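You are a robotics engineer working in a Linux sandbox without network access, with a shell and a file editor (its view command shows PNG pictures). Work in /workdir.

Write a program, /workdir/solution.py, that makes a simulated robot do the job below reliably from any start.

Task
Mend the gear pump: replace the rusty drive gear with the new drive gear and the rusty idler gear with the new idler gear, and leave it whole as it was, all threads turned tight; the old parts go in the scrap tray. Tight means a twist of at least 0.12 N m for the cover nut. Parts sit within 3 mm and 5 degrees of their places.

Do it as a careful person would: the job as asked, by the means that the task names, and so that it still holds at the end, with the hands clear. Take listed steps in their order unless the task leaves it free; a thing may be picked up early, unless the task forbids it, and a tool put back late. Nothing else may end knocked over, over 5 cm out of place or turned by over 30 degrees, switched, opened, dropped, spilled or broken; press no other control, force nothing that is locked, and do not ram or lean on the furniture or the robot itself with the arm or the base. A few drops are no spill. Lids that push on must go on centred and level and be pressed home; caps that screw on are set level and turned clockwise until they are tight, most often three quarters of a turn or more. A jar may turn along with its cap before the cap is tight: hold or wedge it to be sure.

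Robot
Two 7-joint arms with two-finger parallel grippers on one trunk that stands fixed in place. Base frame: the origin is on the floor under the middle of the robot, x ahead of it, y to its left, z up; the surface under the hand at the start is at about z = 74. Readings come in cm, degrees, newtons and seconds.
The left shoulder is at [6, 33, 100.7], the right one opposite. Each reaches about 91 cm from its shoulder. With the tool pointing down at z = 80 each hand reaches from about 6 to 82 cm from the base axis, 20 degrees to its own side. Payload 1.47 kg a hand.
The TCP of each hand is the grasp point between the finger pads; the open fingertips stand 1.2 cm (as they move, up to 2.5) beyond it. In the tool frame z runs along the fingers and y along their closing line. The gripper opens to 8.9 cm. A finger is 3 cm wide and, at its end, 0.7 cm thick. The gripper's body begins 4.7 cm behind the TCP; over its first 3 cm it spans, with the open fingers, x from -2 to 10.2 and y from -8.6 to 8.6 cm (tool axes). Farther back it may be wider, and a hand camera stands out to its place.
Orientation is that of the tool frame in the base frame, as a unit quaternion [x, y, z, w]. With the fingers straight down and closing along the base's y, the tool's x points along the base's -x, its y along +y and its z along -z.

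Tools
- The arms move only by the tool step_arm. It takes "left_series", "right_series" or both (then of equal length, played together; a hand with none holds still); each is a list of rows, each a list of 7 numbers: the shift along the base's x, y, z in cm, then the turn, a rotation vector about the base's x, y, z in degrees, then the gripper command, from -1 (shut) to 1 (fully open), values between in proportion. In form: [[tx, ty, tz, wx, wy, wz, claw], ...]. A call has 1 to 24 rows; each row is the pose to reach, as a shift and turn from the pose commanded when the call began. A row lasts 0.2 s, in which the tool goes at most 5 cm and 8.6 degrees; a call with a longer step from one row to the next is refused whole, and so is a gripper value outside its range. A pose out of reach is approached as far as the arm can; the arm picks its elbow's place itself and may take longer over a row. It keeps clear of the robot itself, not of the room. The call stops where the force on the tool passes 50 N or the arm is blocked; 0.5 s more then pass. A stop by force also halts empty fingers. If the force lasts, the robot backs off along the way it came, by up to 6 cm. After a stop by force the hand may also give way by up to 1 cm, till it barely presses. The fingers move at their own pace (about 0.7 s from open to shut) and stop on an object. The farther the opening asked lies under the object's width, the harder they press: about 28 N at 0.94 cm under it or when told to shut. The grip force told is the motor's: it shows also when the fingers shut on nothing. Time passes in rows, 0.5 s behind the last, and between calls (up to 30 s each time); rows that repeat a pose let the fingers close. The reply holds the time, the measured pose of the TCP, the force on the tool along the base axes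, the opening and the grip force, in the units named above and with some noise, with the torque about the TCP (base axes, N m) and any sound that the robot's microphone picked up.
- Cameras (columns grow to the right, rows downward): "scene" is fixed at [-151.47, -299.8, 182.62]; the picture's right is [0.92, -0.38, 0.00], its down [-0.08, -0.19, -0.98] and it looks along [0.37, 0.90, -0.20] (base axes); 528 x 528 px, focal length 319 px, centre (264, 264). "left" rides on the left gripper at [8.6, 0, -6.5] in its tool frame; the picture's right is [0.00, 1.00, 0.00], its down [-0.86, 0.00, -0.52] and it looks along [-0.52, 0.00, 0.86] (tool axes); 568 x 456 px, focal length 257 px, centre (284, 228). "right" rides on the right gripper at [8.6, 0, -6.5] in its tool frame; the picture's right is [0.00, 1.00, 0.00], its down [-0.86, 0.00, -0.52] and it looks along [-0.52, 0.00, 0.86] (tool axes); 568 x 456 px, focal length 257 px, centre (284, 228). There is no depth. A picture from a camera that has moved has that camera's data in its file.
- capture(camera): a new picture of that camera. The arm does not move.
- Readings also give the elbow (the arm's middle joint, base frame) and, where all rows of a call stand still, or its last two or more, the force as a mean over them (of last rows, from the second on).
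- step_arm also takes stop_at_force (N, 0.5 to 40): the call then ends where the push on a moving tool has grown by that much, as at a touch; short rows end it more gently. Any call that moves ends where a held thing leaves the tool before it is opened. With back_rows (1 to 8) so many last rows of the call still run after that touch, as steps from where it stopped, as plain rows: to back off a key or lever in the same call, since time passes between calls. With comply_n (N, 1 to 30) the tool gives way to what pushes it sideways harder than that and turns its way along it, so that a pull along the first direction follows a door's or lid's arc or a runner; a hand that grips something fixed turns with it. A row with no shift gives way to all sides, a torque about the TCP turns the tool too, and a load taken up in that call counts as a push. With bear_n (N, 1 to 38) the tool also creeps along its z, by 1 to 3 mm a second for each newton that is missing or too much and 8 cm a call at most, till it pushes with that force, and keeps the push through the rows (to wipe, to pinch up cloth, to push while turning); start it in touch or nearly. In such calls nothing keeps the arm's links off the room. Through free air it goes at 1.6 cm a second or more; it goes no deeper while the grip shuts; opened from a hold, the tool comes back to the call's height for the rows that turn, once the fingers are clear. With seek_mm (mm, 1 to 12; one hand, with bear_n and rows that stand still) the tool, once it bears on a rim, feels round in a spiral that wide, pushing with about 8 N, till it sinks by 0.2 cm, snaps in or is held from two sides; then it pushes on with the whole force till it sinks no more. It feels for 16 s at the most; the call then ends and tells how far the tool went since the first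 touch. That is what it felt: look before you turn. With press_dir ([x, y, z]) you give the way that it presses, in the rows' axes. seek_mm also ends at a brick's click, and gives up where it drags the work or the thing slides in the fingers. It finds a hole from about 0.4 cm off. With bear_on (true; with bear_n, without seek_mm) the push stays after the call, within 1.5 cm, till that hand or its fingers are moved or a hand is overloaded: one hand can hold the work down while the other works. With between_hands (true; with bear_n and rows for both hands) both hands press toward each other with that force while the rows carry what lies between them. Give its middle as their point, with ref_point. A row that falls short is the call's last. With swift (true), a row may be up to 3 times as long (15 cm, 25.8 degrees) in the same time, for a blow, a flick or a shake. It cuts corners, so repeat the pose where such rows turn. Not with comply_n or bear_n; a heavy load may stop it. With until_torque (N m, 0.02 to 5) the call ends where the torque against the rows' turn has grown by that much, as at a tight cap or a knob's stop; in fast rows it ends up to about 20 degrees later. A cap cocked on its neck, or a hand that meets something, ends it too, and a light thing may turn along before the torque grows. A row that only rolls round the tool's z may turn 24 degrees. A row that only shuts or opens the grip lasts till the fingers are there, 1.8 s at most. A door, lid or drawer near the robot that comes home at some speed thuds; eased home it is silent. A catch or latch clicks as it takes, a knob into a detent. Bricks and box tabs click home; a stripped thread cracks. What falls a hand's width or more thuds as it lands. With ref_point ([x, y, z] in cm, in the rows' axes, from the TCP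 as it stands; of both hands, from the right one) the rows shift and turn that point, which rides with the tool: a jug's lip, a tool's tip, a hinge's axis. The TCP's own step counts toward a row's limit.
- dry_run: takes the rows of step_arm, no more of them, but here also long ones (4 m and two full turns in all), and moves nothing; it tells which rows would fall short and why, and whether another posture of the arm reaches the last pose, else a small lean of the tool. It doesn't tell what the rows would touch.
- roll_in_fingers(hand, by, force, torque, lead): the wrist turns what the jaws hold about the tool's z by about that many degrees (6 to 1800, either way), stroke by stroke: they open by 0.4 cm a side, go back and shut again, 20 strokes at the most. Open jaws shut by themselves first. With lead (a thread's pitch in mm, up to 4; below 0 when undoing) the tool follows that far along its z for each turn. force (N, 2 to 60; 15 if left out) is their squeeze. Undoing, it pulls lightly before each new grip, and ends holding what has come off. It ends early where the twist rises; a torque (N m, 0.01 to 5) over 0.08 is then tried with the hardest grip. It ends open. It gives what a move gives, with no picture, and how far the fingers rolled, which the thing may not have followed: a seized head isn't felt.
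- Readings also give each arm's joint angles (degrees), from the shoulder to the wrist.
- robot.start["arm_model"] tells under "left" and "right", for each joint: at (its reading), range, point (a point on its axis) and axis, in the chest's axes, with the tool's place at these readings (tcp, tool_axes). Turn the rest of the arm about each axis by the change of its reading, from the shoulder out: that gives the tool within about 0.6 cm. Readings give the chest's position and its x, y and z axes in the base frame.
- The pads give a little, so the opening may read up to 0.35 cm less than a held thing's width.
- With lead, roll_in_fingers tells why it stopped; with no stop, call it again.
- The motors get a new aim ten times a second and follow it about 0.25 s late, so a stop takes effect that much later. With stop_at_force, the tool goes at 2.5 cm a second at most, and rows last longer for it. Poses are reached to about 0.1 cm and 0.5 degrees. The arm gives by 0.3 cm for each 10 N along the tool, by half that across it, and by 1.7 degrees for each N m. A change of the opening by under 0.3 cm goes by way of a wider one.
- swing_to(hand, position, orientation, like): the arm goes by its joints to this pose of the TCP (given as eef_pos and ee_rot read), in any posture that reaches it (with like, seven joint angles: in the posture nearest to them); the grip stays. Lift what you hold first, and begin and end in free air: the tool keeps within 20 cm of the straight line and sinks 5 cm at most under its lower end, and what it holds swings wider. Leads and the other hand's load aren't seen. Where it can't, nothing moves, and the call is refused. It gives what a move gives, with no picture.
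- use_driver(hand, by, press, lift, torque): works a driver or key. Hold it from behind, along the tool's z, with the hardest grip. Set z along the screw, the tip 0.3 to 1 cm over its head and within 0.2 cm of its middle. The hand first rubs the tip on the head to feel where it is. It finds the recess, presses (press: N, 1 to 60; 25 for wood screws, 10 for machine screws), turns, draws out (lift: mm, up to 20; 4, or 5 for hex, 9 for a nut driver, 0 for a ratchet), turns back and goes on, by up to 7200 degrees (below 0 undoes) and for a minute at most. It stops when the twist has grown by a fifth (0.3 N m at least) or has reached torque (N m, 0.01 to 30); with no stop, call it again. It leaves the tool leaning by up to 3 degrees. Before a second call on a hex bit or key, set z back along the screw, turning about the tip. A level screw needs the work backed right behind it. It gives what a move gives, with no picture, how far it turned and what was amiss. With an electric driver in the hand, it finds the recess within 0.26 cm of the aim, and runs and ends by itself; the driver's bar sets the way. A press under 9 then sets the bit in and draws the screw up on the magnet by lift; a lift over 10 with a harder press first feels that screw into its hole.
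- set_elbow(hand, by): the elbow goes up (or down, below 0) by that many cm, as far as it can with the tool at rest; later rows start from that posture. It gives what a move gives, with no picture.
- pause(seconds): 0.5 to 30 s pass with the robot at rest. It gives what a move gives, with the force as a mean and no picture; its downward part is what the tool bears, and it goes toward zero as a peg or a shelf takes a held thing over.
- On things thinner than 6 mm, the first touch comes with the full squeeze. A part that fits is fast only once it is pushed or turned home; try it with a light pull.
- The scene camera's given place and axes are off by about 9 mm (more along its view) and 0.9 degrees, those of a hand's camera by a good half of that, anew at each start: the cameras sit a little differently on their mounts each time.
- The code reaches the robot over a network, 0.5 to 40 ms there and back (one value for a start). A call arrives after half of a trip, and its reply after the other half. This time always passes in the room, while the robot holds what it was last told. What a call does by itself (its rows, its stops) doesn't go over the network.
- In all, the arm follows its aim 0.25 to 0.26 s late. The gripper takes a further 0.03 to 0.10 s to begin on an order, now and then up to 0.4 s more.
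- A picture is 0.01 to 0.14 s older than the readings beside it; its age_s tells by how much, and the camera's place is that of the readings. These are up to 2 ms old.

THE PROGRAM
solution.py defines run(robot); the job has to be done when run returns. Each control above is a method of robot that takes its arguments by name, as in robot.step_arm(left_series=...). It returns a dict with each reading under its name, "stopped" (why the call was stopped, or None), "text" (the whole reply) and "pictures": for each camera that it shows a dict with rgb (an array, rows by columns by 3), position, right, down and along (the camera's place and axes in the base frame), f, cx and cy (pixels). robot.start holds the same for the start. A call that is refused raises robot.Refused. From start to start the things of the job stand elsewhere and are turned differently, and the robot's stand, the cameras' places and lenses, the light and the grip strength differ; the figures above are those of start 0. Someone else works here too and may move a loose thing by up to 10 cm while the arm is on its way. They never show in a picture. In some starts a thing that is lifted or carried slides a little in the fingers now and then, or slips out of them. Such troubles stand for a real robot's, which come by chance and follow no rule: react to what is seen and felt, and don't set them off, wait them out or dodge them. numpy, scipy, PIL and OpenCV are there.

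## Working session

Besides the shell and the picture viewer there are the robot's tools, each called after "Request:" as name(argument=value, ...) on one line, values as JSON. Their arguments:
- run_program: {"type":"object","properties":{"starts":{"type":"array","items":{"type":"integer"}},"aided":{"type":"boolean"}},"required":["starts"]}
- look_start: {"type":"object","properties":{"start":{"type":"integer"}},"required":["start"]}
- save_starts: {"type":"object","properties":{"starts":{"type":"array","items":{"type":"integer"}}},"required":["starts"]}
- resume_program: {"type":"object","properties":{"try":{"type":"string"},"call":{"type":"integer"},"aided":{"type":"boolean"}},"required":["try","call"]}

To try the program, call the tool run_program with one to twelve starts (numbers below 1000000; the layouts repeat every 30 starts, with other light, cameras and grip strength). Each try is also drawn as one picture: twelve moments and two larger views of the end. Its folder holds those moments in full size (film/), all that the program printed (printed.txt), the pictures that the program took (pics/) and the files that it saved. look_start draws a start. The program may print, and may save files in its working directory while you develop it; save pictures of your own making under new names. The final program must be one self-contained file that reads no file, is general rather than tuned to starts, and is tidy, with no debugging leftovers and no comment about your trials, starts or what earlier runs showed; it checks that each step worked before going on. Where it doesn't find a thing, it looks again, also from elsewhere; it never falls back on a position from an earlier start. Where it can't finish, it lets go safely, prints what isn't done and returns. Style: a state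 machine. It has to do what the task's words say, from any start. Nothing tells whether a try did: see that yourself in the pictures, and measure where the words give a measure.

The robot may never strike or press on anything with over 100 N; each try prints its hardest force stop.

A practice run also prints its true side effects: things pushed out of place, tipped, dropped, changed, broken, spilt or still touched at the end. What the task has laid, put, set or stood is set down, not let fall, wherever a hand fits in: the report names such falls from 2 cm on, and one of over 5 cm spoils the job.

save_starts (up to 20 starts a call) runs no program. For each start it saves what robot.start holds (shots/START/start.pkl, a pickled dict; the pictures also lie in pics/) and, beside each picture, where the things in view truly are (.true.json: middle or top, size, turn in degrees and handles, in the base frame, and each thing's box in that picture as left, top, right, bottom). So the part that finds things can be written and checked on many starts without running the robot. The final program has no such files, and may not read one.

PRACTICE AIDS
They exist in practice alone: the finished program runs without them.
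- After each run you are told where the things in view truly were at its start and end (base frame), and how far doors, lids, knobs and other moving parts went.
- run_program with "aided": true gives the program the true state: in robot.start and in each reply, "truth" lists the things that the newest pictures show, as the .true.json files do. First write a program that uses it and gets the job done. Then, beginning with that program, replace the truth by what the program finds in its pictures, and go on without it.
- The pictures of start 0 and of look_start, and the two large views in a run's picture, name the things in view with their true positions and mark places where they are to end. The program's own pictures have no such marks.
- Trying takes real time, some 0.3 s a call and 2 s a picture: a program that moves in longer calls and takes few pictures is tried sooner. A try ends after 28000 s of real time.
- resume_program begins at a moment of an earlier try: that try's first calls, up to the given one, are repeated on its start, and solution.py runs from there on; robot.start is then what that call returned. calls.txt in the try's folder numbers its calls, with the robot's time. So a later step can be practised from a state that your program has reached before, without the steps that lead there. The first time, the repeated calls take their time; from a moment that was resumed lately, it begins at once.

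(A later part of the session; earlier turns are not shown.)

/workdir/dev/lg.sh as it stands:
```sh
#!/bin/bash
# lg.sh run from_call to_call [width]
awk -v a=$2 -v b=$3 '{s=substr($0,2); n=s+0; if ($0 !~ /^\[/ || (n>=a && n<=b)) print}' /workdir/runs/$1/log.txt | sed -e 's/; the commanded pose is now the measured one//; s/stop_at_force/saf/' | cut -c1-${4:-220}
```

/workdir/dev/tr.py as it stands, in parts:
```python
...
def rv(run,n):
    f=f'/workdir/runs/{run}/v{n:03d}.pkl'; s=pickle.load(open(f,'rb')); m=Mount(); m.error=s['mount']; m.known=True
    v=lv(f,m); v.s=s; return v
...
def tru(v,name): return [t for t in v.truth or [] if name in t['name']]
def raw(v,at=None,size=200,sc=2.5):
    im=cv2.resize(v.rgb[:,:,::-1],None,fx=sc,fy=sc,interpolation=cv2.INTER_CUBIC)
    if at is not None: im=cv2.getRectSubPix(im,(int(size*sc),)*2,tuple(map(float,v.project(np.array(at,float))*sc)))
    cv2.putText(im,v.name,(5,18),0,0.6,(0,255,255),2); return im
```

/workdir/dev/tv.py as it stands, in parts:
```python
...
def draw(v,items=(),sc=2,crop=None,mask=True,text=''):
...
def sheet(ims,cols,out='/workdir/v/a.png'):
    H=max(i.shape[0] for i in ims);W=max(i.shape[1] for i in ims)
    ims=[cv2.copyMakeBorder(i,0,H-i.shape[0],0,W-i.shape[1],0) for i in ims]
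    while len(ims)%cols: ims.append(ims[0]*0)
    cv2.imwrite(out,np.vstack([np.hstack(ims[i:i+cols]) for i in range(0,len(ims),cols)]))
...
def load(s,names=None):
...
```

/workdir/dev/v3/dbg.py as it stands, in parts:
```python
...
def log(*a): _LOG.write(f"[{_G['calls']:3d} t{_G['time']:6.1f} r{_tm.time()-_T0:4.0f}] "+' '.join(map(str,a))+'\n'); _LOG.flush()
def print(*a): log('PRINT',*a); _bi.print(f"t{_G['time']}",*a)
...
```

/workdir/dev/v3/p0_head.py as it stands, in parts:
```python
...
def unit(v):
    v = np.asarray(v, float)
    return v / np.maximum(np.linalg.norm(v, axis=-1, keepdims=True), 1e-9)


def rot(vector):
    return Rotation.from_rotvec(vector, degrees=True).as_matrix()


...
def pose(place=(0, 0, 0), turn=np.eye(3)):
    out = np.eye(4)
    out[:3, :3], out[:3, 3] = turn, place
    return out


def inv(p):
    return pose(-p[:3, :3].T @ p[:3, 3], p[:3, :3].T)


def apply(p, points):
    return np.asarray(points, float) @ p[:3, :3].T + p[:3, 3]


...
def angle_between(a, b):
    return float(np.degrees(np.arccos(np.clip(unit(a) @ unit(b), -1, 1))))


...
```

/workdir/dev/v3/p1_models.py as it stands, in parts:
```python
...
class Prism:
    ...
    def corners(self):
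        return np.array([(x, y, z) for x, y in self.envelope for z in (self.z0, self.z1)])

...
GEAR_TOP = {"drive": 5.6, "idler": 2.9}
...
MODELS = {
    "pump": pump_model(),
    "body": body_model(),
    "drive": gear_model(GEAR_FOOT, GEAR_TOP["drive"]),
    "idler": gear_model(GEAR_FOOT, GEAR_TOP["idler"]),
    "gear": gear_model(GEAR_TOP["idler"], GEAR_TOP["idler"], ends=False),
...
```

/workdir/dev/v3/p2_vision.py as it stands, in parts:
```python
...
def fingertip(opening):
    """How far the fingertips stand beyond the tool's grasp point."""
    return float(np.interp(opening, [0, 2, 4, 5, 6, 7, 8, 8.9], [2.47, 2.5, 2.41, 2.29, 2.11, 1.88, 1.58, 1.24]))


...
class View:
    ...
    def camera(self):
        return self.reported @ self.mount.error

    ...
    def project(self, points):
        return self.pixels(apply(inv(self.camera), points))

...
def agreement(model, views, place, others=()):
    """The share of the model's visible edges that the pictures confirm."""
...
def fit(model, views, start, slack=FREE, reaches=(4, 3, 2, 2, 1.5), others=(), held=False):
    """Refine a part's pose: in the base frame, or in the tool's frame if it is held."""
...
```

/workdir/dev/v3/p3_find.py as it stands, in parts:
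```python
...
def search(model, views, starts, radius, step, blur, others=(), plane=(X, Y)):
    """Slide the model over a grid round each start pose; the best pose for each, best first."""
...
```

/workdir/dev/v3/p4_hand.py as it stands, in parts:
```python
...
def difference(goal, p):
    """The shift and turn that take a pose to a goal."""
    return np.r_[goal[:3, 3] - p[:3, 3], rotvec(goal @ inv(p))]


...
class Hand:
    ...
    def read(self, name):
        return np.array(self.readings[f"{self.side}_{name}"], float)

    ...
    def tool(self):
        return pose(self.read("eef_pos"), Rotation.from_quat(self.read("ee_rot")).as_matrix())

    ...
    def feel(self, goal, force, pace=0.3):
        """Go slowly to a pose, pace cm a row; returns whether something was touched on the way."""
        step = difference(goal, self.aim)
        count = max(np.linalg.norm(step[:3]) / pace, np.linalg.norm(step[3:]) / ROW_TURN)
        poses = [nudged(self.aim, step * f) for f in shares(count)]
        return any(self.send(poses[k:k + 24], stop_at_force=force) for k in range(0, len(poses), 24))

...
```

```bash
cd /workdir/dev; for r in 016_start7 016_start18 017_start11; do echo == $r; grep -B4 -A0 "slipped out" ../runs/$r/log.txt | grep -v LOOK | sed "s/stop_at_force/saf/; s/; lies on the row.*//" | cut -c1-260; done; grep -E "STATE|PRINT|EXAMINE|FIND_|SLID" ../runs/017_start11/log.txt | sed -n '/wear plate slipped/,$p' | cut -c1-200
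```

```text
== 016_start7
[317 t 564.4 r1041]   PLACE [55.98 -1.46 80.61] tilt 0 twist,lean -55.0 0.0 cam 0.0
[318 t 565.3 r1043]    step_ l n1  [56.05 -1.62 90.37] F [0.09, 0.38, -3.54] T [0.01, -0.02, -0.05] op 5.54 23.7 j [175, -44, -123, 85, -37, 72, -34] 
[319 t 567.9 r1047]    step_ l n24 {'saf': 4} [56.12 -1.72 87.71] F [-0.4, -0.9, -4.4] T [-0.03, 0.02, 0.03] op 5.54 23.7 j [174, -47, -122, 86, -42, 70, -32] stopped in row 11 (left hand): FORCE
[320 t 571.9 r1054]    step_ l n2 {'bear_n': 6, 'seek_mm': 4, 'press_dir': [0, 0, -1]} [56.08 -1.8  85.47] F [-1.03, 0.41, -1.67] T [-0.05, -0.02, 0.03] op 0.01 19.1 j [174, -50, -122, 87, -44, 69, -31] stopped in row 2 (left hand): the held thing left the too
[320 t 571.9 r1054] PRINT In mount: the wear plate slipped out of the fingers
== 016_start18
[423 t 743.5 r1237]    step_ l n2  [58.74 31.25 76.66] F [-0.46, -0.02, 3.66] T [-0.02, -0.05, -0.02] op 1.98 28.0 j [-43, 46, 25, 137, -45, -42, -16] 
[424 t 744.5 r1238]    step_ l n2 {'saf': 15} [58.68 31.24 77.45] F [-0.2, -0.6, 0.1] T [0.0, 0.0, 0.01] op 1.98 27.7 j [-44, 45, 26, 138, -45, -41, -14] 
[424 t 744.5 r1238] STATE set_aside cover nut
[426 t 749.2 r1245]    step_ l n12  [34.73  8.96 90.2 ] F [-0.1, -0.7, -0.1] T [-0.02, -0.01, -0.03] op 0.0 21.4 j [32, -10, 28, 179, 30, -44, -1] stopped in row 12 (left hand): the held thing left the tool; the commanded pose is now the measured one heard=thu
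[426 t 749.2 r1245] PRINT In set_aside: the cover nut slipped out of the fingers
== 017_start11
[158 t 394.0 r1136]    step_ l n2  [56.05  3.49 82.97] F [-1.55, 0.55, 0.86] T [-0.17, -0.06, 0.05] op 5.61 27.1 j [22, 30, 10, 100, -6, 51, -56] 
[159 t 396.7 r1141]    step_ l n10 {'saf': 15} [56.06  3.51 88.03] F [-0.7, 0.4, -2.9] T [0.03, 0.01, 0.0] op 5.61 27.4 j [22, 26, 10, 97, -5, 57, -56] 
[159 t 396.7 r1141] STATE set_aside wear plate rss 347
[161 t 399.5 r1145]    step_ l n7  [44.87 19.99 90.01] F [0.4, 0.4, -1.0] T [-0.1, 0.06, 0.0] op 0.0 21.8 j [13, -7, 5, 136, 1, 50, -48] stopped in row 7 (left hand): the held thing left the tool; the commanded pose is now the measured one heard=thud
[161 t 399.5 r1145] PRINT In set_aside: the wear plate slipped out of the fingers
--
[316 t 661.6 r1533]    step_ l n2  [40.99  3.35 76.49] F [0.03, 0.07, 0.33] T [-0.07, -0.05, 0.0] op 5.63 27.2 j [7, 22, 32, 130, -22, 33, -35] 
[317 t 662.7 r1536]    step_ l n2 {'saf': 15} [40.94  3.41 77.55] F [-0.1, 0.0, -1.5] T [-0.02, 0.03, 0.0] op 5.63 26.6 j [6, 20, 33, 130, -20, 34, -36] 
[317 t 662.7 r1536] STATE mount pump cover rss 347
[319 t 665.3 r1542]    step_ l n7  [55.63  3.65 89.82] F [0.3, -0.7, 0.0] T [-0.02, -0.02, 0.02] op 0.02 22.4 j [4, 28, 33, 96, -17, 62, -48] stopped in row 7 (left hand): the held thing left the tool; the commanded pose is now the measured one heard=thud
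[319 t 665.3 r1542] PRINT In mount: the pump cover slipped out of the fingers
[161 t 399.5 r1145] PRINT In set_aside: the wear plate slipped out of the fingers
[161 t 399.5 r1145] STATE recover wear plate rss 347
[163 t 401.9 r1147] STATE hunt wear plate rss 347
[175 t 413.8 r1166]   FIND_FLAT [50.96 21.86 74.12] [-0.  -0.  42.1] 0.57 TRUE [50.9, 21.9, 74.4] y-47.0 t180 1.8s
[175 t 413.8 r1174]   FIND_COCKED [55.99  3.47 80.64] [-0.5 -1.2 -0.6] 0.33 TRUE [50.9, 21.9, 74.4] y-47.0 t180 7.3s
[175 t 413.8 r1174]   EXAMINE [49.26 13.3  74.16] 4.0 True [('wear plate', 'loose')]
[175 t 413.8 r1174] STATE pick_up wear plate rss 347
[183 t 438.3 r1199] PRINT In pick_up: the fingers shut to 0.0 cm on the wear plate, not to 5.6
[183 t 438.3 r1199] STATE recover wear plate rss 347
[184 t 439.4 r1200] STATE pick_up wear plate rss 347
[188 t 441.7 r1204] PRINT In pick_up: the wear plate is not where it was
[188 t 441.7 r1204] STATE recover wear plate rss 347
[189 t 443.2 r1206] STATE hunt wear plate rss 347
[201 t 455.6 r1225]   FIND_FLAT [41.25 22.54 74.11] [ 0.  -0.  40.8] 0.66 TRUE [41.2, 22.5, 74.4] y-49.0 t180 2.3s
[201 t 455.6 r1225]   EXAMINE [50.97 21.91 74.16] 4.0 True [('wear plate', 'loose')]
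[201 t 455.6 r1225] STATE pick_up wear plate rss 347
[209 t 470.3 r1239] STATE set_aside wear plate rss 347
[217 t 484.8 r1272] STATE pick_up rusty drive gear rss 347
[223 t 496.4 r1289] STATE scrap rusty drive gear rss 347
[233 t 514.5 r1316] STATE pick_up rusty idler gear rss 347
[239 t 528.4 r1338] STATE scrap rusty idler gear rss 347
[250 t 548.0 r1372] STATE pick_up new drive gear rss 347
[258 t 561.1 r1391] STATE mount new drive gear rss 347
[269 t 584.5 r1433] STATE pick_up new idler gear rss 347
[279 t 601.5 r1450] STATE mount new idler gear rss 347
[289 t 618.4 r1473] STATE pick_up wear plate rss 347
[299 t 635.4 r1491] STATE mount wear plate rss 347
[309 t 651.6 r1523] STATE pick_up pump cover rss 347
[317 t 662.7 r1536] STATE mount pump cover rss 347
[319 t 665.3 r1542] PRINT In mount: the pump cover slipped out of the fingers
[319 t 665.3 r1542] STATE recover pump cover rss 347
[321 t 667.5 r1545] STATE hunt pump cover rss 347
[333 t 678.9 r1562]   FIND_FLAT [41.3   3.36 74.13] [-0.  -0.  29.1] 0.54 TRUE [41.2, 3.2, 75.0] y-61.0 t0 2.3s
[333 t 678.9 r1572]   FIND_COCKED [56.01  3.4  81.54] [ 7.6 -7.3  0.4] 0.20 TRUE [41.2, 3.2, 75.0] y-61.0 t0 9.4s
[333 t 678.9 r1572]   EXAMINE [48.54  3.45 74.16] 4.0 True [('pump cover', 'loose')]
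[333 t 678.9 r1572] STATE pick_up pump cover rss 347
[341 t 703.8 r1591] STATE mount pump cover rss 347
[351 t 717.6 r1615] STATE pick_up cover nut rss 347
[359 t 728.5 r1626] STATE mount cover nut rss 347
[367 t 741.0 r1645] STATE tighten cover nut rss 347
[399 t 827.5 r1761] STATE pick_up cover nut rss 347
[407 t 839.3 r1775] STATE mount cover nut rss 347
[415 t 850.4 r1793] STATE tighten cover nut rss 347
[445 t 936.2 r1917] STATE finish  rss 347
[445 t 936.2 r1917] STATE recover  rss 347
[447 t 941.1 r1921] PRINT The pump is mended.
```

```bash
cd /workdir/runs; for d in 016_* 017_*; do echo "== $d"; grep -B1 SLID $d/log.txt | grep REFIT | cut -c1-220; done
```

```text
== 016_start10
== 016_start15
== 016_start18
== 016_start2
[179 t 381.1 r 808]   REFIT rusty drive gear held score 0.38 change [-0.14 -0.04  0.01] [ 0.  -3.5 -0.1] mid [ 34.61 -18.78  90.74] y0.2 t54.4 TRUE [34.6, -18.9, 90.7] y-90.0 t54 0.1s
[272 t 501.9 r 969]   REFIT new idler gear held score 0.44 change [ 0.22 -0.   -1.1 ] [ 0.6 14.6 -0.5] mid [45.87  5.72 91.58] y-108.3 t14.8 TRUE [46.0, 8.1, 92.2] y44.0 t46 0.1s
== 016_start22
[143 t 325.7 r 739]   REFIT cover nut held score 0.64 change [-0.13 -0.01  0.21] [-0.   4.1 -0. ] mid [51.69 16.93 87.74] y-122.1 t3.6 TRUE [51.7, 17.0, 87.7] y28.0 t2 0.0s
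[179 t 374.5 r 812]   REFIT wear plate held score 0.62 change [-0.14 -0.02  0.1 ] [ 0.  -6.1 -0.1] mid [60.33 21.69 87.94] y27.9 t6.7 TRUE [60.4, 21.6, 87.9] y-62.0 t8 0.0s
[283 t 527.7 r1019]   REFIT new idler gear held score 0.62 change [-0.65 -0.    0.52] [  1.3 -16.1   1.2] mid [50.87 -3.86 91.07] y-76.0 t15.9 TRUE [50.9, -3.8, 91.0] y13.0 t16 0.1s
== 016_start28
== 016_start5
== 016_start7
[136 t 309.9 r 698]   REFIT cover nut held score 0.55 change [-0.04 -0.02  0.29] [-0.1  1.8  0. ] mid [42.64  9.38 88.01] y-119.9 t1.6 TRUE [41.0, -1.2, 74.7] y0.0 t0 | [42.7, 9.5, 88.0] y90.0 t0 0.0s
== 017_start0
[102 t 178.1 r 366]   REFIT cover nut held score 0.56 change [-0.16 -0.02  0.66] [-0.1  1.3 -0. ] mid [51.43 21.41 87.62] y-179.8 t1.3 TRUE [51.5, 21.5, 87.6] y30.0 t1 | [51.0, -2.3, 83.7] y-90.0 t0 0.0s
== 017_start1
== 017_start10
[312 t 539.3 r1308]   REFIT new drive gear held score 0.51 change [ 0.06 -0.02 -0.13] [2.5 3.2 1.8] mid [51.01 10.3  92.19] y-122.8 t3.4 TRUE [51.0, 10.3, 92.1] y151.0 t4 0.1s
== 017_start11
== 017_start18
== 017_start19
[270 t 517.7 r1259]   REFIT new idler gear held score 0.39 change [-0.31 -0.    0.41] [0.8 5.4 0.5] mid [56.12  2.22 90.63] y-105.9 t5.6 TRUE [56.0, 1.8, 90.7] y125.0 t1 0.1s
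== 017_start2
[202 t 500.5 r1248]   REFIT rusty idler gear held score 0.38 change [-0.21 -0.02  0.2 ] [-0.  -1.   0.1] mid [ 35.21 -13.16  89.69] y98.2 t57.1 TRUE [35.2, -13.2, 89.8] y22.0 t56 0.1s
[290 t 649.9 r1472]   REFIT new idler gear held score 0.43 change [-0.46 -0.01  0.61] [-0.5  7.4 -2.5] mid [45.95  7.52 90.76] y108.0 t7.6 TRUE [46.0, 6.9, 90.8] y55.0 t1 0.0s
== 017_start23
[306 t 583.6 r1328]   REFIT new idler gear held score 0.41 change [ 0.06 -0.01  0.24] [1.  8.3 0.9] mid [51.31  6.32 90.51] y99.2 t8.3 TRUE [51.3, 6.2, 90.4] y114.0 t6 0.0s
== 017_start28
[271 t 513.9 r1249]   REFIT new idler gear held score 0.46 change [ 0.02 -0.02  0.56] [-0.  -4.6 -0.3] mid [62.1  33.71 89.01] y-13.7 t85.5 TRUE [62.1, 33.7, 88.9] y-14.0 t86 0.1s
== 017_start3
[ 99 t 180.9 r 419]   REFIT cover nut held score 0.51 change [-0.67 -0.02  0.75] [-0.2  7.2  0. ] mid [51.04 25.21 87.67] y179.8 t7.1 TRUE [51.4, 25.9, 88.4] y30.0 t0 | [51.0, 2.7, 83.7] y-90.0 t0 0.0s
== 017_start6
[250 t 487.2 r1279]   REFIT wear plate held score 0.64 change [-0.19 -0.02  0.45] [0.1 0.1 0.1] mid [46.2  13.31 87.28] y-0.4 t0.2 TRUE [46.2, 13.4, 87.3] y-90.0 t0 0.0s
== 017_start9
```

```bash
cd /workdir/dev; cat tr.py tv.py; for r in "017_start3 97 108" "017_start19 268 285" "017_start2 288 303"; do echo == $r; ./lg.sh $r 200 | grep -v "^$"; done
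```

```text
import pickle,glob,os,json,time,sys
D=os.path.dirname(os.path.abspath(__file__))
exec(open(D+'/tv.py').read())
for f in ['p4_hand.py','p5_scene.py','p6_job.py']: exec(compile(open(D+'/'+f).read(),f,'exec'))
def rv(run,n):
    f=f'/workdir/runs/{run}/v{n:03d}.pkl'; s=pickle.load(open(f,'rb')); m=Mount(); m.error=s['mount']; m.known=True
    v=lv(f,m); v.s=s; return v
def known(v,without=(),hand=True):
    s=v.s; K=[(MODELS['body'],s['pump'])]+[(MODELS[n],P) for n,P in s['fixtures'].items()]
    for n,k,w,P in s['parts']:
        if n in without or w=='lost': continue
        if w=='hand':
            if hand: K.append((MODELS[k],v.tool@P))
        else: K.append((MODELS[k],P))
    return K
def tru(v,name): return [t for t in v.truth or [] if name in t['name']]
def raw(v,at=None,size=200,sc=2.5):
    im=cv2.resize(v.rgb[:,:,::-1],None,fx=sc,fy=sc,interpolation=cv2.INTER_CUBIC)
    if at is not None: im=cv2.getRectSubPix(im,(int(size*sc),)*2,tuple(map(float,v.project(np.array(at,float))*sc)))
    cv2.putText(im,v.name,(5,18),0,0.6,(0,255,255),2); return im
import pickle,glob,os,json,time,sys
D=os.path.dirname(os.path.abspath(__file__))
for f in ['p0_head.py','p1_models.py','p2_vision.py','p3_find.py']:
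    if os.path.exists(D+'/'+f): exec(compile(open(D+'/'+f).read(),f,'exec'))
np.set_printoptions(suppress=True,precision=3,linewidth=160)
def lv(f,mount):
    s=pickle.load(open(f,'rb'))
    v=View(s['pic'],mount,s['opening'] if 'opening' in s else s['last'][s['cam']+'_opening']); v.name=f.split('/')[-1][:-4]; v.truth=s.get('truth'); v.hand=s['cam']
    return v
def draw(v,items=(),sc=2,crop=None,mask=True,text=''):
    im=cv2.resize(v.rgb[:,:,::-1],None,fx=sc,fy=sc,interpolation=cv2.INTER_CUBIC)
    if mask:
        cs,_=cv2.findContours(cv2.resize(v.open_sky,None,fx=sc,fy=sc,interpolation=cv2.INTER_NEAREST),cv2.RETR_LIST,cv2.CHAIN_APPROX_NONE)
        cv2.drawContours(im,cs,-1,(255,0,255),1)
    c=None
    for m,P in items:
        _,uv,n=v.outline(m,P)
        if not len(uv): continue
        off,q=v.nearest_edges(uv,n,2.0)
        c=(uv.min(0)+uv.max(0))/2
        for p,o,qq in zip(uv,off,q):
            cv2.circle(im,tuple(np.round((p+0.5)*sc-0.5).astype(int).clip(-9999,9999).tolist()),1,(0,255,0) if qq>0.3 and abs(o)<1 else (0,0,255),-1)
    if crop and c is not None: im=cv2.getRectSubPix(im,(int(crop*sc),int(crop*sc)),tuple(map(float,c.clip(0,[567,455])*sc)))
    cv2.putText(im,getattr(v,'name','')+' '+text,(5,18),0,0.6,(0,255,255),2)
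    return im
def sheet(ims,cols,out='/workdir/v/a.png'):
    H=max(i.shape[0] for i in ims);W=max(i.shape[1] for i in ims)
    ims=[cv2.copyMakeBorder(i,0,H-i.shape[0],0,W-i.shape[1],0) for i in ims]
    while len(ims)%cols: ims.append(ims[0]*0)
    cv2.imwrite(out,np.vstack([np.hstack(ims[i:i+cols]) for i in range(0,len(ims),cols)]))
def pv(P): return np.r_[P[:3,3],rotvec(P)]
def load(s,names=None):
    cal=pickle.load(open(D+'/cal.pkl','rb')); M={}
    for side in 'LR':
        M[side]=Mount(); M[side].error=cal[s,side]; M[side].known=True
    V={}
    for f in sorted(glob.glob(f'{D}/../runs/008_start{s}/*[0-9].pkl')):
        n=f.split('/')[-1][:-4]
        if names and n not in names: continue
        V[n]=lv(f,M[pickle.load(open(f,'rb'))['cam'][0].upper()])
    st=pickle.load(open(f'{D}/../runs/008_start{s}/start.pkl','rb'))
    for side in ('left','right'):
        v=View(st['pictures'][side],M[side[0].upper()],8.9); v.name='s'+side[0].upper(); V[v.name]=v
    T=pickle.load(open(f'{D}/../runs/008_start{s}/truth.pkl','rb'))
    return V,T
def ortho(v,frame,xr,yr,ppc=30):
    xs=np.arange(xr[0],xr[1],1/ppc); ys=np.arange(yr[0],yr[1],1/ppc)
    g=np.stack([*np.meshgrid(xs,ys,indexing='ij'),np.zeros((len(xs),len(ys)))],-1)
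    im=sample(v.rgb[:,:,::-1].copy(),v.project(apply(frame,g))).copy()
    for x in range(int(np.ceil(xr[0])),int(xr[1])+1):
        for y in range(int(np.ceil(yr[0])),int(yr[1])+1):
            cv2.circle(im,(int((y-yr[0])*ppc),int((x-xr[0])*ppc)),2 if x%5==0 and y%5==0 else 1,(255,0,0) if x and y else (0,255,255),-1)
    return im
== 017_start3 97 108
[ 97 t 179.2 r 415]    step_ l n8  [51.42 25.88 90.48] F [-0.8, -0.7, -0.9] T [0.01, 0.01, 0.02] op 1.64 26.6 j [26, 2, -17, 125, 1, 53, 68] 
[ 99 t 180.9 r 419]   LOOK 18 left aim-tool [ 0.06  0.09 -0.1  -0.1  -0.06 -0.1 ]
[ 99 t 180.9 r 419]   REFIT cover nut held score 0.51 change [-0.67 -0.02  0.75] [-0.2  7.2  0. ] mid [51.04 25.21 87.67] y179.8 t7.1 TRUE [51.4, 25.9, 88.4] y30.0 t0 | [51.0, 2.7, 83.7] y-90.0 t0 0.0
[ 99 t 180.9 r 419]   SLID
[101 t 183.2 r 423]    step_ l n1  [52.14 26.89 91.  ] F [-0.3, 0.2, -0.5] T [0.0, 0.03, -0.03] op 1.64 26.6 j [23, 6, -19, 120, 10, 59, 59] 
[103 t 184.4 r 426]   LOOK 19 left aim-tool [-0.04  0.08  0.01  0.03 -0.09 -0.01]
[103 t 184.4 r 427]   REFIT cover nut held score 0.53 change [ 0.08 -0.02 -0.07] [-0.1  0.3  0. ] mid [51.58 25.93 88.39] y179.9 t0.2 TRUE [52.0, 26.6, 89.0] y30.0 t7 | [51.0, 2.7, 83.7] y-90.0 t0 0.0
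[103 t 184.4 r 427]   PLACE [51.5  26.   74.06] tilt 0 twist,lean 67.0 7.0 cam -0.1
[104 t 190.2 r 435]    step_ l n24 {'saf': 5} [52.03 27.02 79.08] F [0.7, 0.1, -0.3] T [0.02, 0.02, 0.01] op 1.64 26.9 j [21, 18, -16, 126, 18, 41, 52] 
[105 t 193.5 r 439]    step_ l n16 {'saf': 3} [52.09 27.04 76.91] F [-0.2, 0.8, 0.2] T [0.03, -0.02, -0.03] op 1.64 26.3 j [23, 21, -18, 126, 21, 39, 49] stopped in row 10 (left hand): FORCE; lies on 
[106 t 194.8 r 441]    step_ l n2  [52.09 27.04 76.91] F [-0.14, 0.13, 0.04] T [0.01, -0.01, 0.01] op 3.26 0.1 j [23, 21, -18, 126, 21, 39, 49] 
[107 t 195.9 r 443]    step_ l n2  [52.13 27.08 83.97] F [0.1, 0.5, -0.3] T [0.0, -0.02, 0.0] op 3.26 0.1 j [24, 12, -20, 124, 14, 48, 55] 
[107 t 195.9 r 443] STATE unscrew cover nut rss 341
[108 t 197.0 r 443]    step_ l n2  [52.15 26.98 90.12] F [0.1, 0.5, -0.1] T [0.0, 0.0, 0.0] op 3.26 0.0 j [25, 6, -21, 121, 10, 57, 58] 
== 017_start19 268 285
[268 t 516.7 r1255]    set_e l n0 {'by': 15} [55.75  0.7  95.12] F [-0.1, -0.7, -1.2] T [-0.01, 0.07, -0.01] op 1.38 28.7 j [36, 49, 24, 58, -52, 108, -50] 
[270 t 517.7 r1259]   LOOK 37 left aim-tool [-0.02 -0.05  0.16  0.02 -0.16  0.19]
[270 t 517.7 r1259]   REFIT new idler gear held score 0.39 change [-0.31 -0.    0.41] [0.8 5.4 0.5] mid [56.12  2.22 90.63] y-105.9 t5.6 TRUE [56.0, 1.8, 90.7] y125.0 t1 0.1s
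[270 t 517.7 r1259]   SLID
[272 t 520.4 r1263]    step_ l n9  [54.11  1.14 95.18] F [-0.8, -0.3, -2.0] T [-0.01, 0.06, -0.02] op 1.38 27.6 j [15, 12, 32, 118, -74, 52, -68] 
[274 t 521.4 r1266]   LOOK 38 left aim-tool [ 0.02  0.01 -0.01  0.06 -0.12  0.1 ]
[274 t 521.4 r1266]   REFIT new idler gear held score 0.38 change [-0.    0.   -0.02] [-0.2 -1.  -0.7] mid [56.05  1.75 90.89] y-164.3 t1.1 TRUE [55.6, 1.6, 90.9] y66.0 t6 0.0s
[274 t 521.4 r1266]   PLACE [56.01  1.7  79.55] tilt 0 twist,lean -131.0 50.0 cam -0.8
[275 t 525.5 r1272]    step_ l n17 {'saf': 5} [54.05  1.25 87.08] F [-0.1, -0.6, -0.9] T [0.01, 0.03, -0.01] op 1.38 28.0 j [18, 22, 30, 119, -85, 52, -56] 
[276 t 527.6 r1276]    step_ l n16 {'saf': 4} [54.11  1.15 85.52] F [1.6, -1.2, -1.6] T [-0.02, -0.09, 0.01] op 1.38 27.7 j [19, 24, 29, 119, -87, 52, -54] stopped in row 8 (left hand): FORCE; lies on
[277 t 534.1 r1286]    step_ l n2 {'bear_n': 8, 'seek_mm': 4, 'press_dir': [0, 0, -1]} [54.65  1.26 83.27] F [1.55, 0.75, 3.67] T [-0.03, 0.02, 0.02] op 1.38 27.8 j [20, 28, 28, 117, -89, 53, -52] sto
[277 t 534.1 r1286]    TEXT time: 534.1 | left_eef_pos: [54.65, 1.26, 83.27] | left_ee_rot: [-0.132, 0.896, 0.066, 0.418] | left_contact_force: [-0.2, 1.2, -0.9] | left_mean force: [1.55, 0.75, 3.67] 
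[278 t 535.2 r1287]    step_ l n2  [54.65  1.26 83.26] F [-0.11, 0.2, 0.05] T [-0.03, 0.03, -0.01] op 2.92 0.1 j [20, 28, 28, 117, -89, 53, -52] 
[279 t 536.3 r1288]    step_ l n2  [54.41  1.23 90.25] F [-0.2, -0.1, -0.5] T [0.01, -0.02, -0.02] op 2.92 0.1 j [18, 18, 30, 118, -80, 52, -61] 
[281 t 537.4 r1290]   LOOK 39 left aim-tool [ 0.24  0.05  0.05  0.    0.   -0.  ]
[281 t 537.4 r1291]   REFIT new idler gear seated score 0.56 change [ 0.01 -0.02 -0.01] [ 0.1  0.  -5.8] mid [56.02  1.68 79.05] y-170.6 t0.1 TRUE [56.0, 1.7, 79.0] y69.0 t0 0.5s
[281 t 537.4 r1291] STATE pick_up wear plate rss 379
[283 t 540.9 r1294]    step_ l n12  [45.6  22.93 81.98] F [0.4, -0.2, 0.3] T [0.03, 0.04, 0.0] op 8.88 0.0 j [-1, 3, 15, 141, -2, 36, -104] 
[283 t 540.9 r1294]   GRIP left width 5.6 mounts True lean in part 0 twist,lean -106.0 0.0 gaps 0.49
[285 t 541.9 r1296]   LOOK 40 left aim-tool [ 0.03  0.12 -0.05 -0.23  0.08  0.26]
[285 t 541.9 r1296]   REFIT wear plate  score 0.41 change [-0.03 -0.01 -0.01] [-0.  0. -0.] mid [45.56 23.01 74.45] y-29.9 t0.2 TRUE [45.6, 23.0, 74.4] y-120.0 t0 0.1s
== 017_start2 288 303
[288 t 648.6 r1469]    set_e l n0 {'by': 15} [46.03  5.55 95.29] F [0.8, 0.0, -2.4] T [0.01, -0.01, 0.0] op 1.39 19.9 j [74, 35, -35, 83, -14, 98, -48] 
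[290 t 649.9 r1472]   LOOK 41 left aim-tool [-0.   -0.04  0.07 -0.03 -0.05  0.  ]
[290 t 649.9 r1472]   REFIT new idler gear held score 0.43 change [-0.46 -0.01  0.61] [-0.5  7.4 -2.5] mid [45.95  7.52 90.76] y108.0 t7.6 TRUE [46.0, 6.9, 90.8] y55.0 t1 0.0s
[290 t 649.9 r1472]   SLID
[292 t 651.6 r1474]    step_ l n1  [45.96  4.28 95.07] F [0.8, 0.8, -2.0] T [-0.02, -0.02, -0.01] op 1.39 19.3 j [74, 42, -34, 76, -16, 104, -51] 
[293 t 652.8 r1476]    set_e l n0 {'by': 15} [45.96  4.24 95.09] F [-0.5, -0.2, -2.2] T [-0.05, 0.0, -0.01] op 1.39 19.8 j [67, 40, -23, 75, -22, 106, -47] 
[295 t 654.0 r1479]   LOOK 42 left aim-tool [ 0.08  0.    0.04  0.07 -0.08  0.23]
[295 t 654.0 r1480]   REFIT new idler gear held score 0.44 change [ 0. -0. -0.] [-0.2  0.1 -0. ] mid [45.89  6.79 90.89] y105.8 t0.3 TRUE [45.9, 6.1, 90.9] y52.0 t8 0.1s
[295 t 654.0 r1480]   PLACE [46.01  6.73 79.62] tilt 0 twist,lean -56.0 52.0 cam -0.8
[296 t 659.1 r1486]    step_ l n17 {'saf': 5} [46.04  4.19 86.96] F [-0.4, -0.2, -1.8] T [-0.01, -0.02, 0.01] op 1.39 19.8 j [65, 45, -20, 80, -20, 97, -42] 
[297 t 661.2 r1489]    step_ l n15 {'saf': 4} [46.06  4.24 85.54] F [0.1, 0.0, 0.2] T [-0.01, -0.04, 0.01] op 1.39 20.1 j [65, 46, -20, 80, -20, 96, -42] stopped in row 7 (left hand): FORCE; lies on t
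[298 t 680.3 r1518]    step_ l n2 {'bear_n': 8, 'seek_mm': 4, 'press_dir': [0, 0, -1]} [45.87  5.07 83.24] F [0.58, 1.87, 5.2] T [-0.03, -0.03, 0.01] op 1.39 19.7 j [65, 44, -18, 87, -23, 90, -39] sto
[298 t 680.3 r1518]    TEXT time: 680.3 | left_eef_pos: [45.87, 5.07, 83.24] | left_ee_rot: [-0.606, 0.662, 0.3, 0.323] | left_contact_force: [0.3, -0.1, -1.2] | left_mean force: [0.58, 1.87, 5.2] | l
[299 t 681.6 r1519]    step_ l n2  [45.88  5.07 83.24] F [-0.21, 0.31, -0.18] T [0.03, -0.01, 0.0] op 2.95 0.1 j [65, 44, -18, 87, -23, 90, -39] 
[300 t 682.7 r1521]    step_ l n2  [45.92  5.1  90.17] F [-0.4, -0.6, 0.7] T [0.0, 0.02, 0.02] op 2.91 0.1 j [66, 38, -19, 85, -25, 96, -43] 
[302 t 683.9 r1523]   LOOK 43 left aim-tool [-0.05 -0.03  0.07 -0.    0.   -0.  ]
[302 t 683.9 r1524]   REFIT new idler gear seated score 0.56 change [ 0.01 -0.   -0.06] [0.  0.  6.7] mid [46.02  6.73 79.05] y112.5 t0.0 TRUE [46.0, 6.7, 79.0] y52.0 t0 0.5s
[302 t 683.9 r1524] STATE pick_up wear plate rss 379
```

```bash
cd /workdir/dev; cat > t50.py <<'E'
exec(open('/workdir/dev/tr.py').read())
ims=[]
for run,n in (('017_start3',18),('017_start19',37),('017_start2',41),('017_start0',19)):
    v=rv(run,n)
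    hp=[(nm,k,P) for nm,k,w,P in v.s['parts'] if w=='hand']
    if not hp: print(run,n,'no hand'); continue
    name,k,P=hp[0]; m=MODELS[k]
    spin=0.5+6*np.abs(P[:3,2])*(k in GEAR_TOP)
    pl,sc=fit(m,[v],P,(0.5,0.03,0.5,spin[0],10,spin[2]),(3,2,2,1.5),held=True)
    print(run,name,'prior agree %.2f'%agreement(m,[v],lambda w:w.tool@P),'refit %.2f'%sc,difference(pl,P))
    c=(v.tool@P)[:3,3]
    ims+=[raw(v,c,160,2.5),draw(v,[(m,v.tool@P)],2.5,160,text='prior'),draw(v,[(m,v.tool@pl)],2.5,160,text='refit')]
sheet(ims,3)
E
python3 -c "__file__='/workdir/dev/t50.py'; exec(open(__file__).read())"; grep -B2 SLID ../runs/017_start0/log.txt | cut -c1-100
```

```text
017_start3 cover nut prior agree 0.25 refit 0.45 [-0.088  0.002  0.018  0.012  0.731  0.002]
017_start19 new idler gear prior agree 0.27 refit 0.33 [-0.074  0.005  0.051  0.931 -0.796  0.517]
017_start2 new idler gear prior agree 0.20 refit 0.37 [-0.202 -0.003  0.223  0.493  0.876 -1.864]
017_start0 cover nut prior agree 0.53 refit 0.57 [ 0.065 -0.011 -0.045 -0.089  1.655 -0.002]
[102 t 178.1 r 366]   LOOK 18 left aim-tool [-0.06 -0.08  0.09 -0.06  0.1  -0.26]
[102 t 178.1 r 366]   REFIT cover nut held score 0.56 change [-0.16 -0.02  0.66] [-0.1  1.3 -0. ] mi
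[102 t 178.1 r 366]   SLID
```

View /workdir/v/a.png

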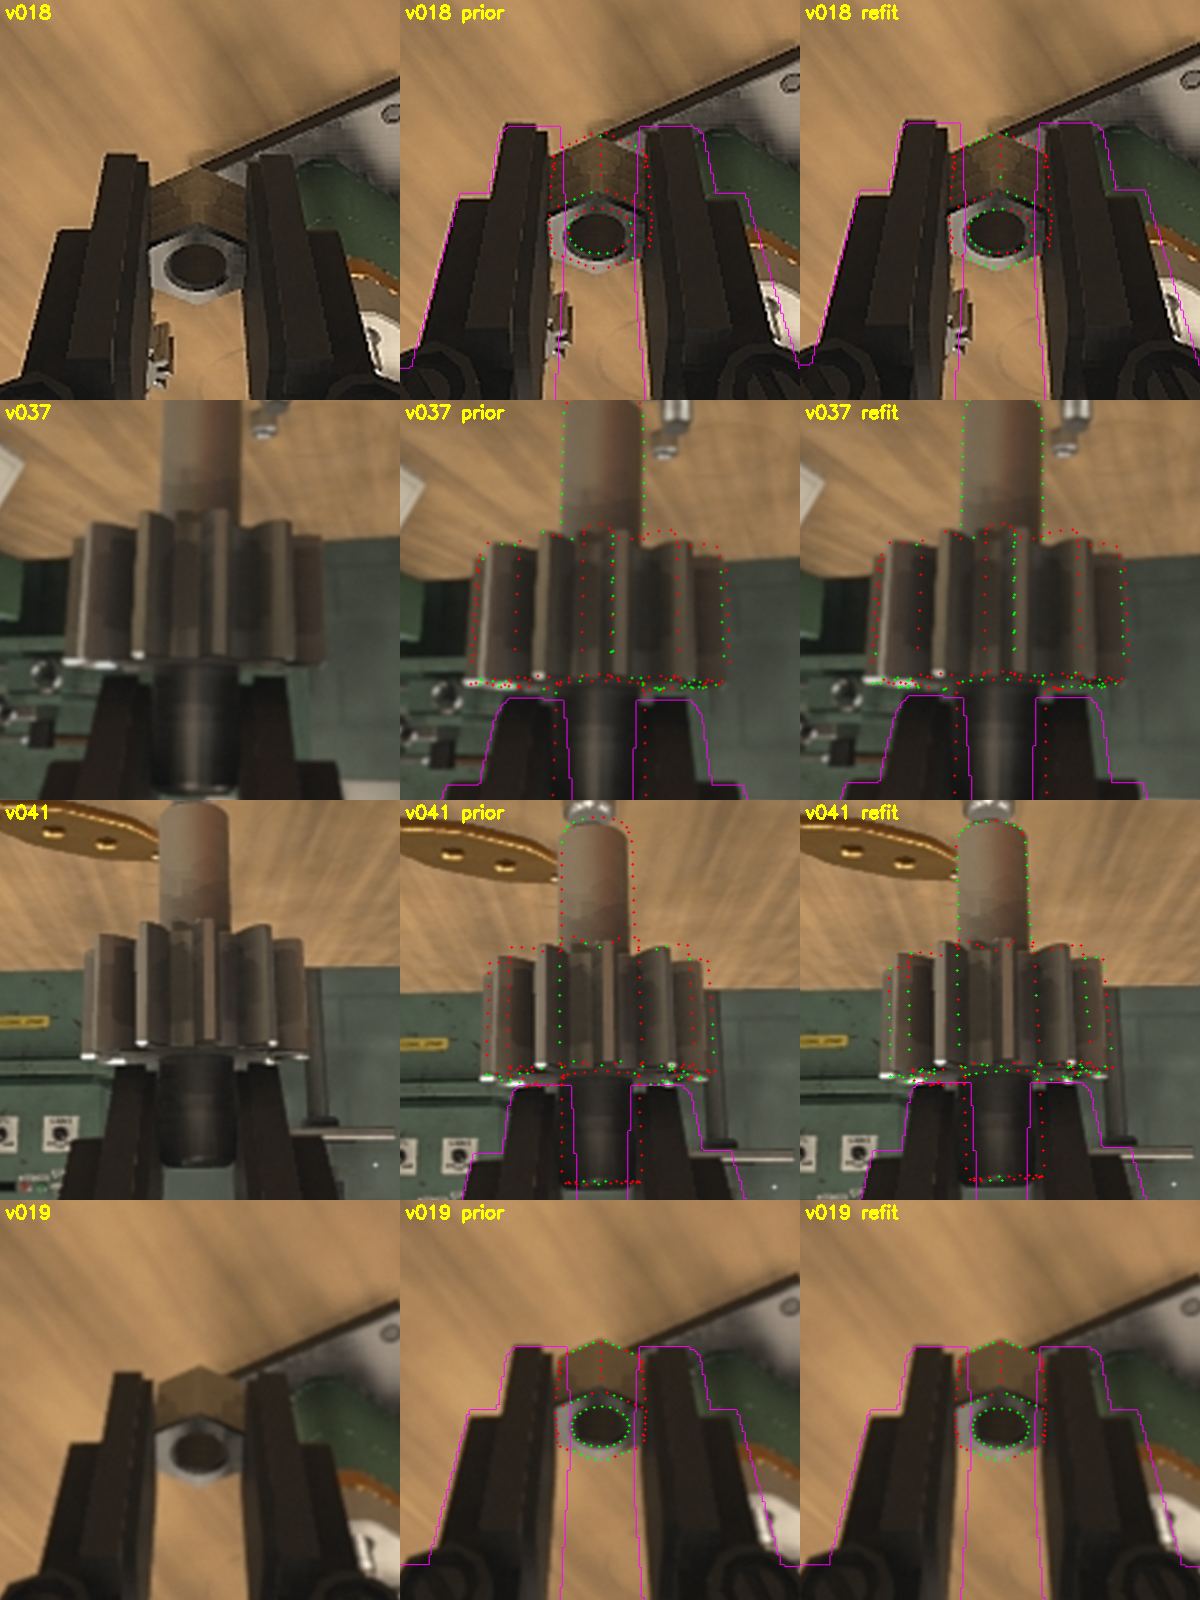

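```bash
cd /workdir/dev; cat > t51.py <<'E'
exec(open('/workdir/dev/tr.py').read())
import re
cases=[]
for d in sorted(glob.glob('/workdir/runs/01[67]_*')):
    L=open(d+'/log.txt').read().split('\n'); prev_slid=False
    for i,l in enumerate(L):
        if ' held ' in l and 'REFIT' in l:
            n=int(re.search(r'LOOK (\d+)',L[i-1]).group(1))
            slid='SLID' in L[i+1]
            if not prev_slid: cases.append((d.split('/')[-1],n,slid))
            prev_slid=slid
pickle.dump(cases,open('/tmp/cases.pkl','wb')); print(len(cases))
E
python3 -c "__file__='/workdir/dev/t51.py'; exec(open(__file__).read())"
cat > t52.py <<'E'
exec(open('/workdir/dev/tr.py').read())
cases=pickle.load(open('/tmp/cases.pkl','rb'))
out=[]
for run,n,slid in cases:
    v=rv(run,n); (name,k,P),=[(nm,k,P) for nm,k,w,P in v.s['parts'] if w=='hand']; m=MODELS[k]; isg=k in GEAR_TOP
    c=Z*(m.corners[:,2].min()+m.corners[:,2].max())/2
    T=tru(v,name)
    if not T: continue
    t=min(T,key=lambda t:np.linalg.norm(t['centre']-apply(v.tool@P,c)))
    def err(Q): return np.linalg.norm(apply(v.tool@Q,c)-t['centre']), angle_between((v.tool@Q)[:3,2],Z)-t['tilt']
    pinch=pose(Z*(fingertip(v.opening)-(0.8 if isg else 0.4)))
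    down=unit(-v.tool[2,:3]*(1,0,1)); aside=np.cross(Y,down)
    pitched=[v.tool@pinch@pose(turn=rot(Y*a))@inv(pinch)@P for a in range(-28,29,7)]
    spin=0.5+6*np.abs(P[:3,2])*isg
    rough=search(m,[v],pitched,1.5,0.12,1.5,plane=np.array([down,0.1*aside])@v.tool[:3,:3].T)[:3]
    F=[fit(m,[v],s,(0.1,0.05,0.1,spin[0],3.0,spin[2]),(3,2,2,1.5),held=True) for s in [P]+[inv(v.tool)@p for p in rough]]
    b=max(F[1:],key=lambda f:f[1])
    ends=[Z*z for z in (m.corners[:,2].min(),0)] if isg else m.corners
    mv=lambda Q:np.linalg.norm(apply(Q,ends)-apply(P,ends),axis=1).max()
    out.append((run,n,name,slid,err(P),F[0][1],mv(F[0][0]),err(F[0][0]),b[1],mv(b[0]),err(b[0])))
    o=out[-1]
    if slid or o[4][0]>0.3 or o[6]>0.3 or (o[9]>0.3 and o[8]>o[5]):
        print(f"{run} {n} {name:17s} oldslid {int(slid)} prior err {o[4][0]:.2f} {o[4][1]:5.1f} | refit {o[5]:.2f} mv {o[6]:.2f} err {o[7][0]:.2f} {o[7][1]:5.1f} | best {o[8]:.2f} mv {o[9]:.2f} err {o[10][0]:.2f} {o[10][1]:5.1f}",flush=True)
pickle.dump(out,open('/tmp/out.pkl','wb'))
E
time python3 -c "__file__='/workdir/dev/t52.py'; exec(open(__file__).read())"
```

```text
210
016_start15 20 cover nut         oldslid 0 prior err 0.24   0.1 | refit 0.56 mv 0.10 err 0.20   1.6 | best 0.57 mv 0.33 err 0.16   2.1
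016_start18 23 cover nut         oldslid 0 prior err 0.25   0.2 | refit 0.30 mv 0.11 err 0.19   1.1 | best 0.53 mv 0.40 err 0.25   0.8
016_start2 23 rusty drive gear  oldslid 1 prior err 0.15   3.9 | refit 0.39 mv 0.34 err 0.17   0.4 | best 0.39 mv 0.49 err 0.08  -1.0
016_start2 37 new idler gear    oldslid 0 prior err 1.38 -30.9 | refit 0.21 mv 0.05 err 1.37 -30.2 | best 0.21 mv 2.54 err 0.34  -9.4
016_start2 38 new idler gear    oldslid 1 prior err 1.83 -45.8 | refit 0.15 mv 0.07 err 1.82 -44.9 | best 0.44 mv 2.11 err 2.53 -31.1
016_start2 40 new idler gear    oldslid 0 prior err 2.35  55.0 | refit 0.09 mv 0.08 err 2.38  54.9 | best 0.16 mv 2.58 err 1.27  35.8
016_start2 41 new idler gear    oldslid 0 prior err 2.40  54.9 | refit 0.10 mv 0.04 err 2.41  54.7 | best 0.16 mv 4.30 err 1.01  28.0
016_start22 18 cover nut         oldslid 0 prior err 0.31   0.2 | refit 0.64 mv 0.04 err 0.29   0.8 | best 0.68 mv 0.15 err 0.18   0.2
016_start22 20 cover nut         oldslid 1 prior err 0.28  -1.0 | refit 0.53 mv 0.04 err 0.25  -0.9 | best 0.63 mv 0.37 err 0.07   2.6
016_start22 23 wear plate        oldslid 1 prior err 0.14  -7.3 | refit 0.45 mv 0.32 err 0.07  -5.7 | best 0.62 mv 0.90 err 0.12  -1.2
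016_start22 37 new idler gear    oldslid 1 prior err 0.91 -15.8 | refit 0.23 mv 0.07 err 0.90 -15.3 | best 0.62 mv 1.89 err 0.09  -0.1
016_start7 20 cover nut         oldslid 1 prior err 0.32   0.2 | refit 0.17 mv 0.06 err 0.35   0.9 | best 0.54 mv 0.42 err 0.14   4.2
017_start0 18 cover nut         oldslid 1 prior err 0.68  -1.0 | refit 0.07 mv 0.03 err 0.67  -0.7 | best 0.56 mv 0.61 err 0.10  -0.3
017_start1 47 pump cover        oldslid 0 prior err 0.30   0.3 | refit 0.41 mv 0.15 err 0.28   1.2 | best 0.56 mv 0.15 err 0.41   0.1
017_start10 38 new drive gear    oldslid 1 prior err 0.10  -3.7 | refit 0.42 mv 0.15 err 0.16  -1.4 | best 0.49 mv 0.58 err 0.10   1.9
017_start19 37 new idler gear    oldslid 1 prior err 0.02  -0.8 | refit 0.33 mv 0.13 err 0.04   0.1 | best 0.38 mv 0.14 err 0.11   0.4
017_start2 26 rusty idler gear  oldslid 1 prior err 0.19   2.1 | refit 0.49 mv 0.17 err 0.21   0.5 | best 0.42 mv 0.42 err 0.27  -3.9
017_start2 41 new idler gear    oldslid 1 prior err 0.10  -0.9 | refit 0.30 mv 0.13 err 0.09   0.4 | best 0.34 mv 0.16 err 0.16   0.3
017_start23 41 new idler gear    oldslid 1 prior err 0.32  -5.9 | refit 0.30 mv 0.04 err 0.28  -5.7 | best 0.40 mv 0.67 err 0.18   1.0
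017_start28 39 new idler gear    oldslid 1 prior err 0.70   4.1 | refit 0.19 mv 0.05 err 0.69   3.5 | best 0.40 mv 0.85 err 0.19  -1.2
017_start3 18 cover nut         oldslid 1 prior err 0.06   0.1 | refit 0.45 mv 0.08 err 0.10   0.7 | best 0.48 mv 0.14 err 0.16   0.9
017_start3 21 cover nut         oldslid 0 prior err 0.37   0.2 | refit 0.56 mv 0.14 err 0.28   1.5 | best 0.59 mv 0.41 err 0.16   3.6
017_start6 21 pump cover        oldslid 0 prior err 0.19   0.0 | refit 0.55 mv 0.10 err 0.17   0.6 | best 0.56 mv 0.33 err 0.38   0.8
017_start6 34 wear plate        oldslid 1 prior err 0.44   0.1 | refit 0.23 mv 0.12 err 0.37   0.5 | best 0.65 mv 0.50 err 0.08   0.2
real	0m22.299s
user	0m21.900s
sys	0m0.476s
```

```bash
cd /workdir/dev; grep -n -E "LOOK|wear plate .*score" ../runs/017_start11/log.txt | grep -B1 "wear plate" | cut -c1-200 | head -30; cat > t53.py <<'E'
exec(open('/workdir/dev/tr.py').read())
ims=[]
for run in ('017_start11','017_start3'):
  k=0
  for f in sorted(glob.glob(f'/workdir/runs/{run}/v*.pkl')):
    s=pickle.load(open(f,'rb')); T=[t for t in s['truth'] or [] if t['name']=='wear plate']
    if T and T[0]['centre'][2]<75:
        v=rv(run,int(f[-7:-4])); c=np.array(T[0]['centre']); uv=v.project(c)
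        if np.linalg.norm(v.camera[:3,3]-c)<19 and 150<uv[0]<420 and 80<uv[1]<330 and k<3:
            v.name+=' t%d'%T[0]['tilt']; ims.append(raw(v,c,260,1.7)); k+=1
sheet(ims,3)
E
python3 -c "__file__='/workdir/dev/t53.py'; exec(open(__file__).read())"
```

```text
159:[175 t 413.8 r1164]   LOOK 24 left aim-tool [ 0.03  0.15 -0.02 -0.22 -0.15  0.29]
161:[175 t 413.8 r1167]   REFIT wear plate seated score 0.31 change [-0.01 -0.03 -0.08] [ 0.  -0.1 -0. ] mid [56.01  3.51 80.98] y-0.3 t0.1 TRUE [50.9, 21.9, 74.4] y-47.0 t180 1.1s
167:[179 t 430.4 r1190]   LOOK 25 left aim-tool [ 0.12  0.22 -0.07  0.39  0.32  0.53]
168:[179 t 430.4 r1190]   REFIT wear plate  score 0.58 change [ 0.01  0.05 -0.02] [0.  0.  0.5] mid [50.97 21.91 74.5 ] y42.6 t0.0 TRUE [50.9, 21.9, 74.4] y-47.0 t180 0.1s
179:[188 t 441.7 r1204]   LOOK 26 left aim-tool [ 0.11  0.21 -0.04  0.03  0.36  0.64]
180:[188 t 441.7 r1204]   REFIT wear plate  score 0.04 change [-0.03  0.03 -0.  ] [0.  0.  0.6] mid [50.94 21.94 74.5 ] y43.1 t0.0 TRUE [41.2, 22.5, 74.4] y-49.0 t180 0.1s
--
196:[205 t 463.2 r1232]   LOOK 30 left aim-tool [ 0.09  0.09  0.09 -0.29 -0.12  0.08]
197:[205 t 463.2 r1232]   REFIT wear plate  score 0.54 change [ 0.03 -0.05 -0.  ] [-0.  -0.   0.1] mid [41.27 22.49 74.5 ] y40.9 t0.0 TRUE [41.2, 22.5, 74.4] y-49.0 t180 0.1s
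204:[213 t 474.1 r1248]   LOOK 31 left aim-tool [-0.03  0.18  0.03 -0.21 -0.27  0.41]
205:[213 t 474.1 r1248]   REFIT wear plate held score 0.61 change [-0.17  0.    0.08] [-0.  -0.3  0. ] mid [42.46 23.   87.96] y29.5 t0.5 TRUE [42.5, 22.9, 87.9] y-60.0 t180 0.0s
--
297:[295 t 628.3 r1482]   LOOK 42 left aim-tool [ 0.1  -0.03 -0.07 -0.38 -0.05 -0.16]
298:[295 t 628.3 r1482]   REFIT wear plate  score 0.54 change [ 0.04  0.09 -0.01] [-0.  -0.  -0.4] mid [42.46 22.99 74.55] y29.2 t0.1 TRUE [42.4, 23.0, 74.4] y-60.0 t180 0.1s
305:[303 t 640.1 r1503]   LOOK 43 left aim-tool [ 0.12  0.01 -0.06 -0.21 -0.08 -0.24]
306:[303 t 640.1 r1503]   REFIT wear plate held score 0.55 change [-0.05  0.01  0.09] [ 0.1  0.4 -0. ] mid [55.92  3.63 88.04] y-0.1 t0.1 TRUE [55.9, 3.6, 88.0] y-90.0 t180 0.0s
312:[309 t 651.6 r1523]   LOOK 44 left aim-tool [ 0.14 -0.04  0.08 -0.29 -0.   -0.24]
313:[309 t 651.6 r1523]   REFIT wear plate seated score 0.62 change [ 0.02  0.03 -0.07] [-0.   0.   0.3] mid [56.04  3.57 80.99] y0.1 t0.0 TRUE [56.0, 3.6, 80.9] y-90.0 t180 0.5s
```

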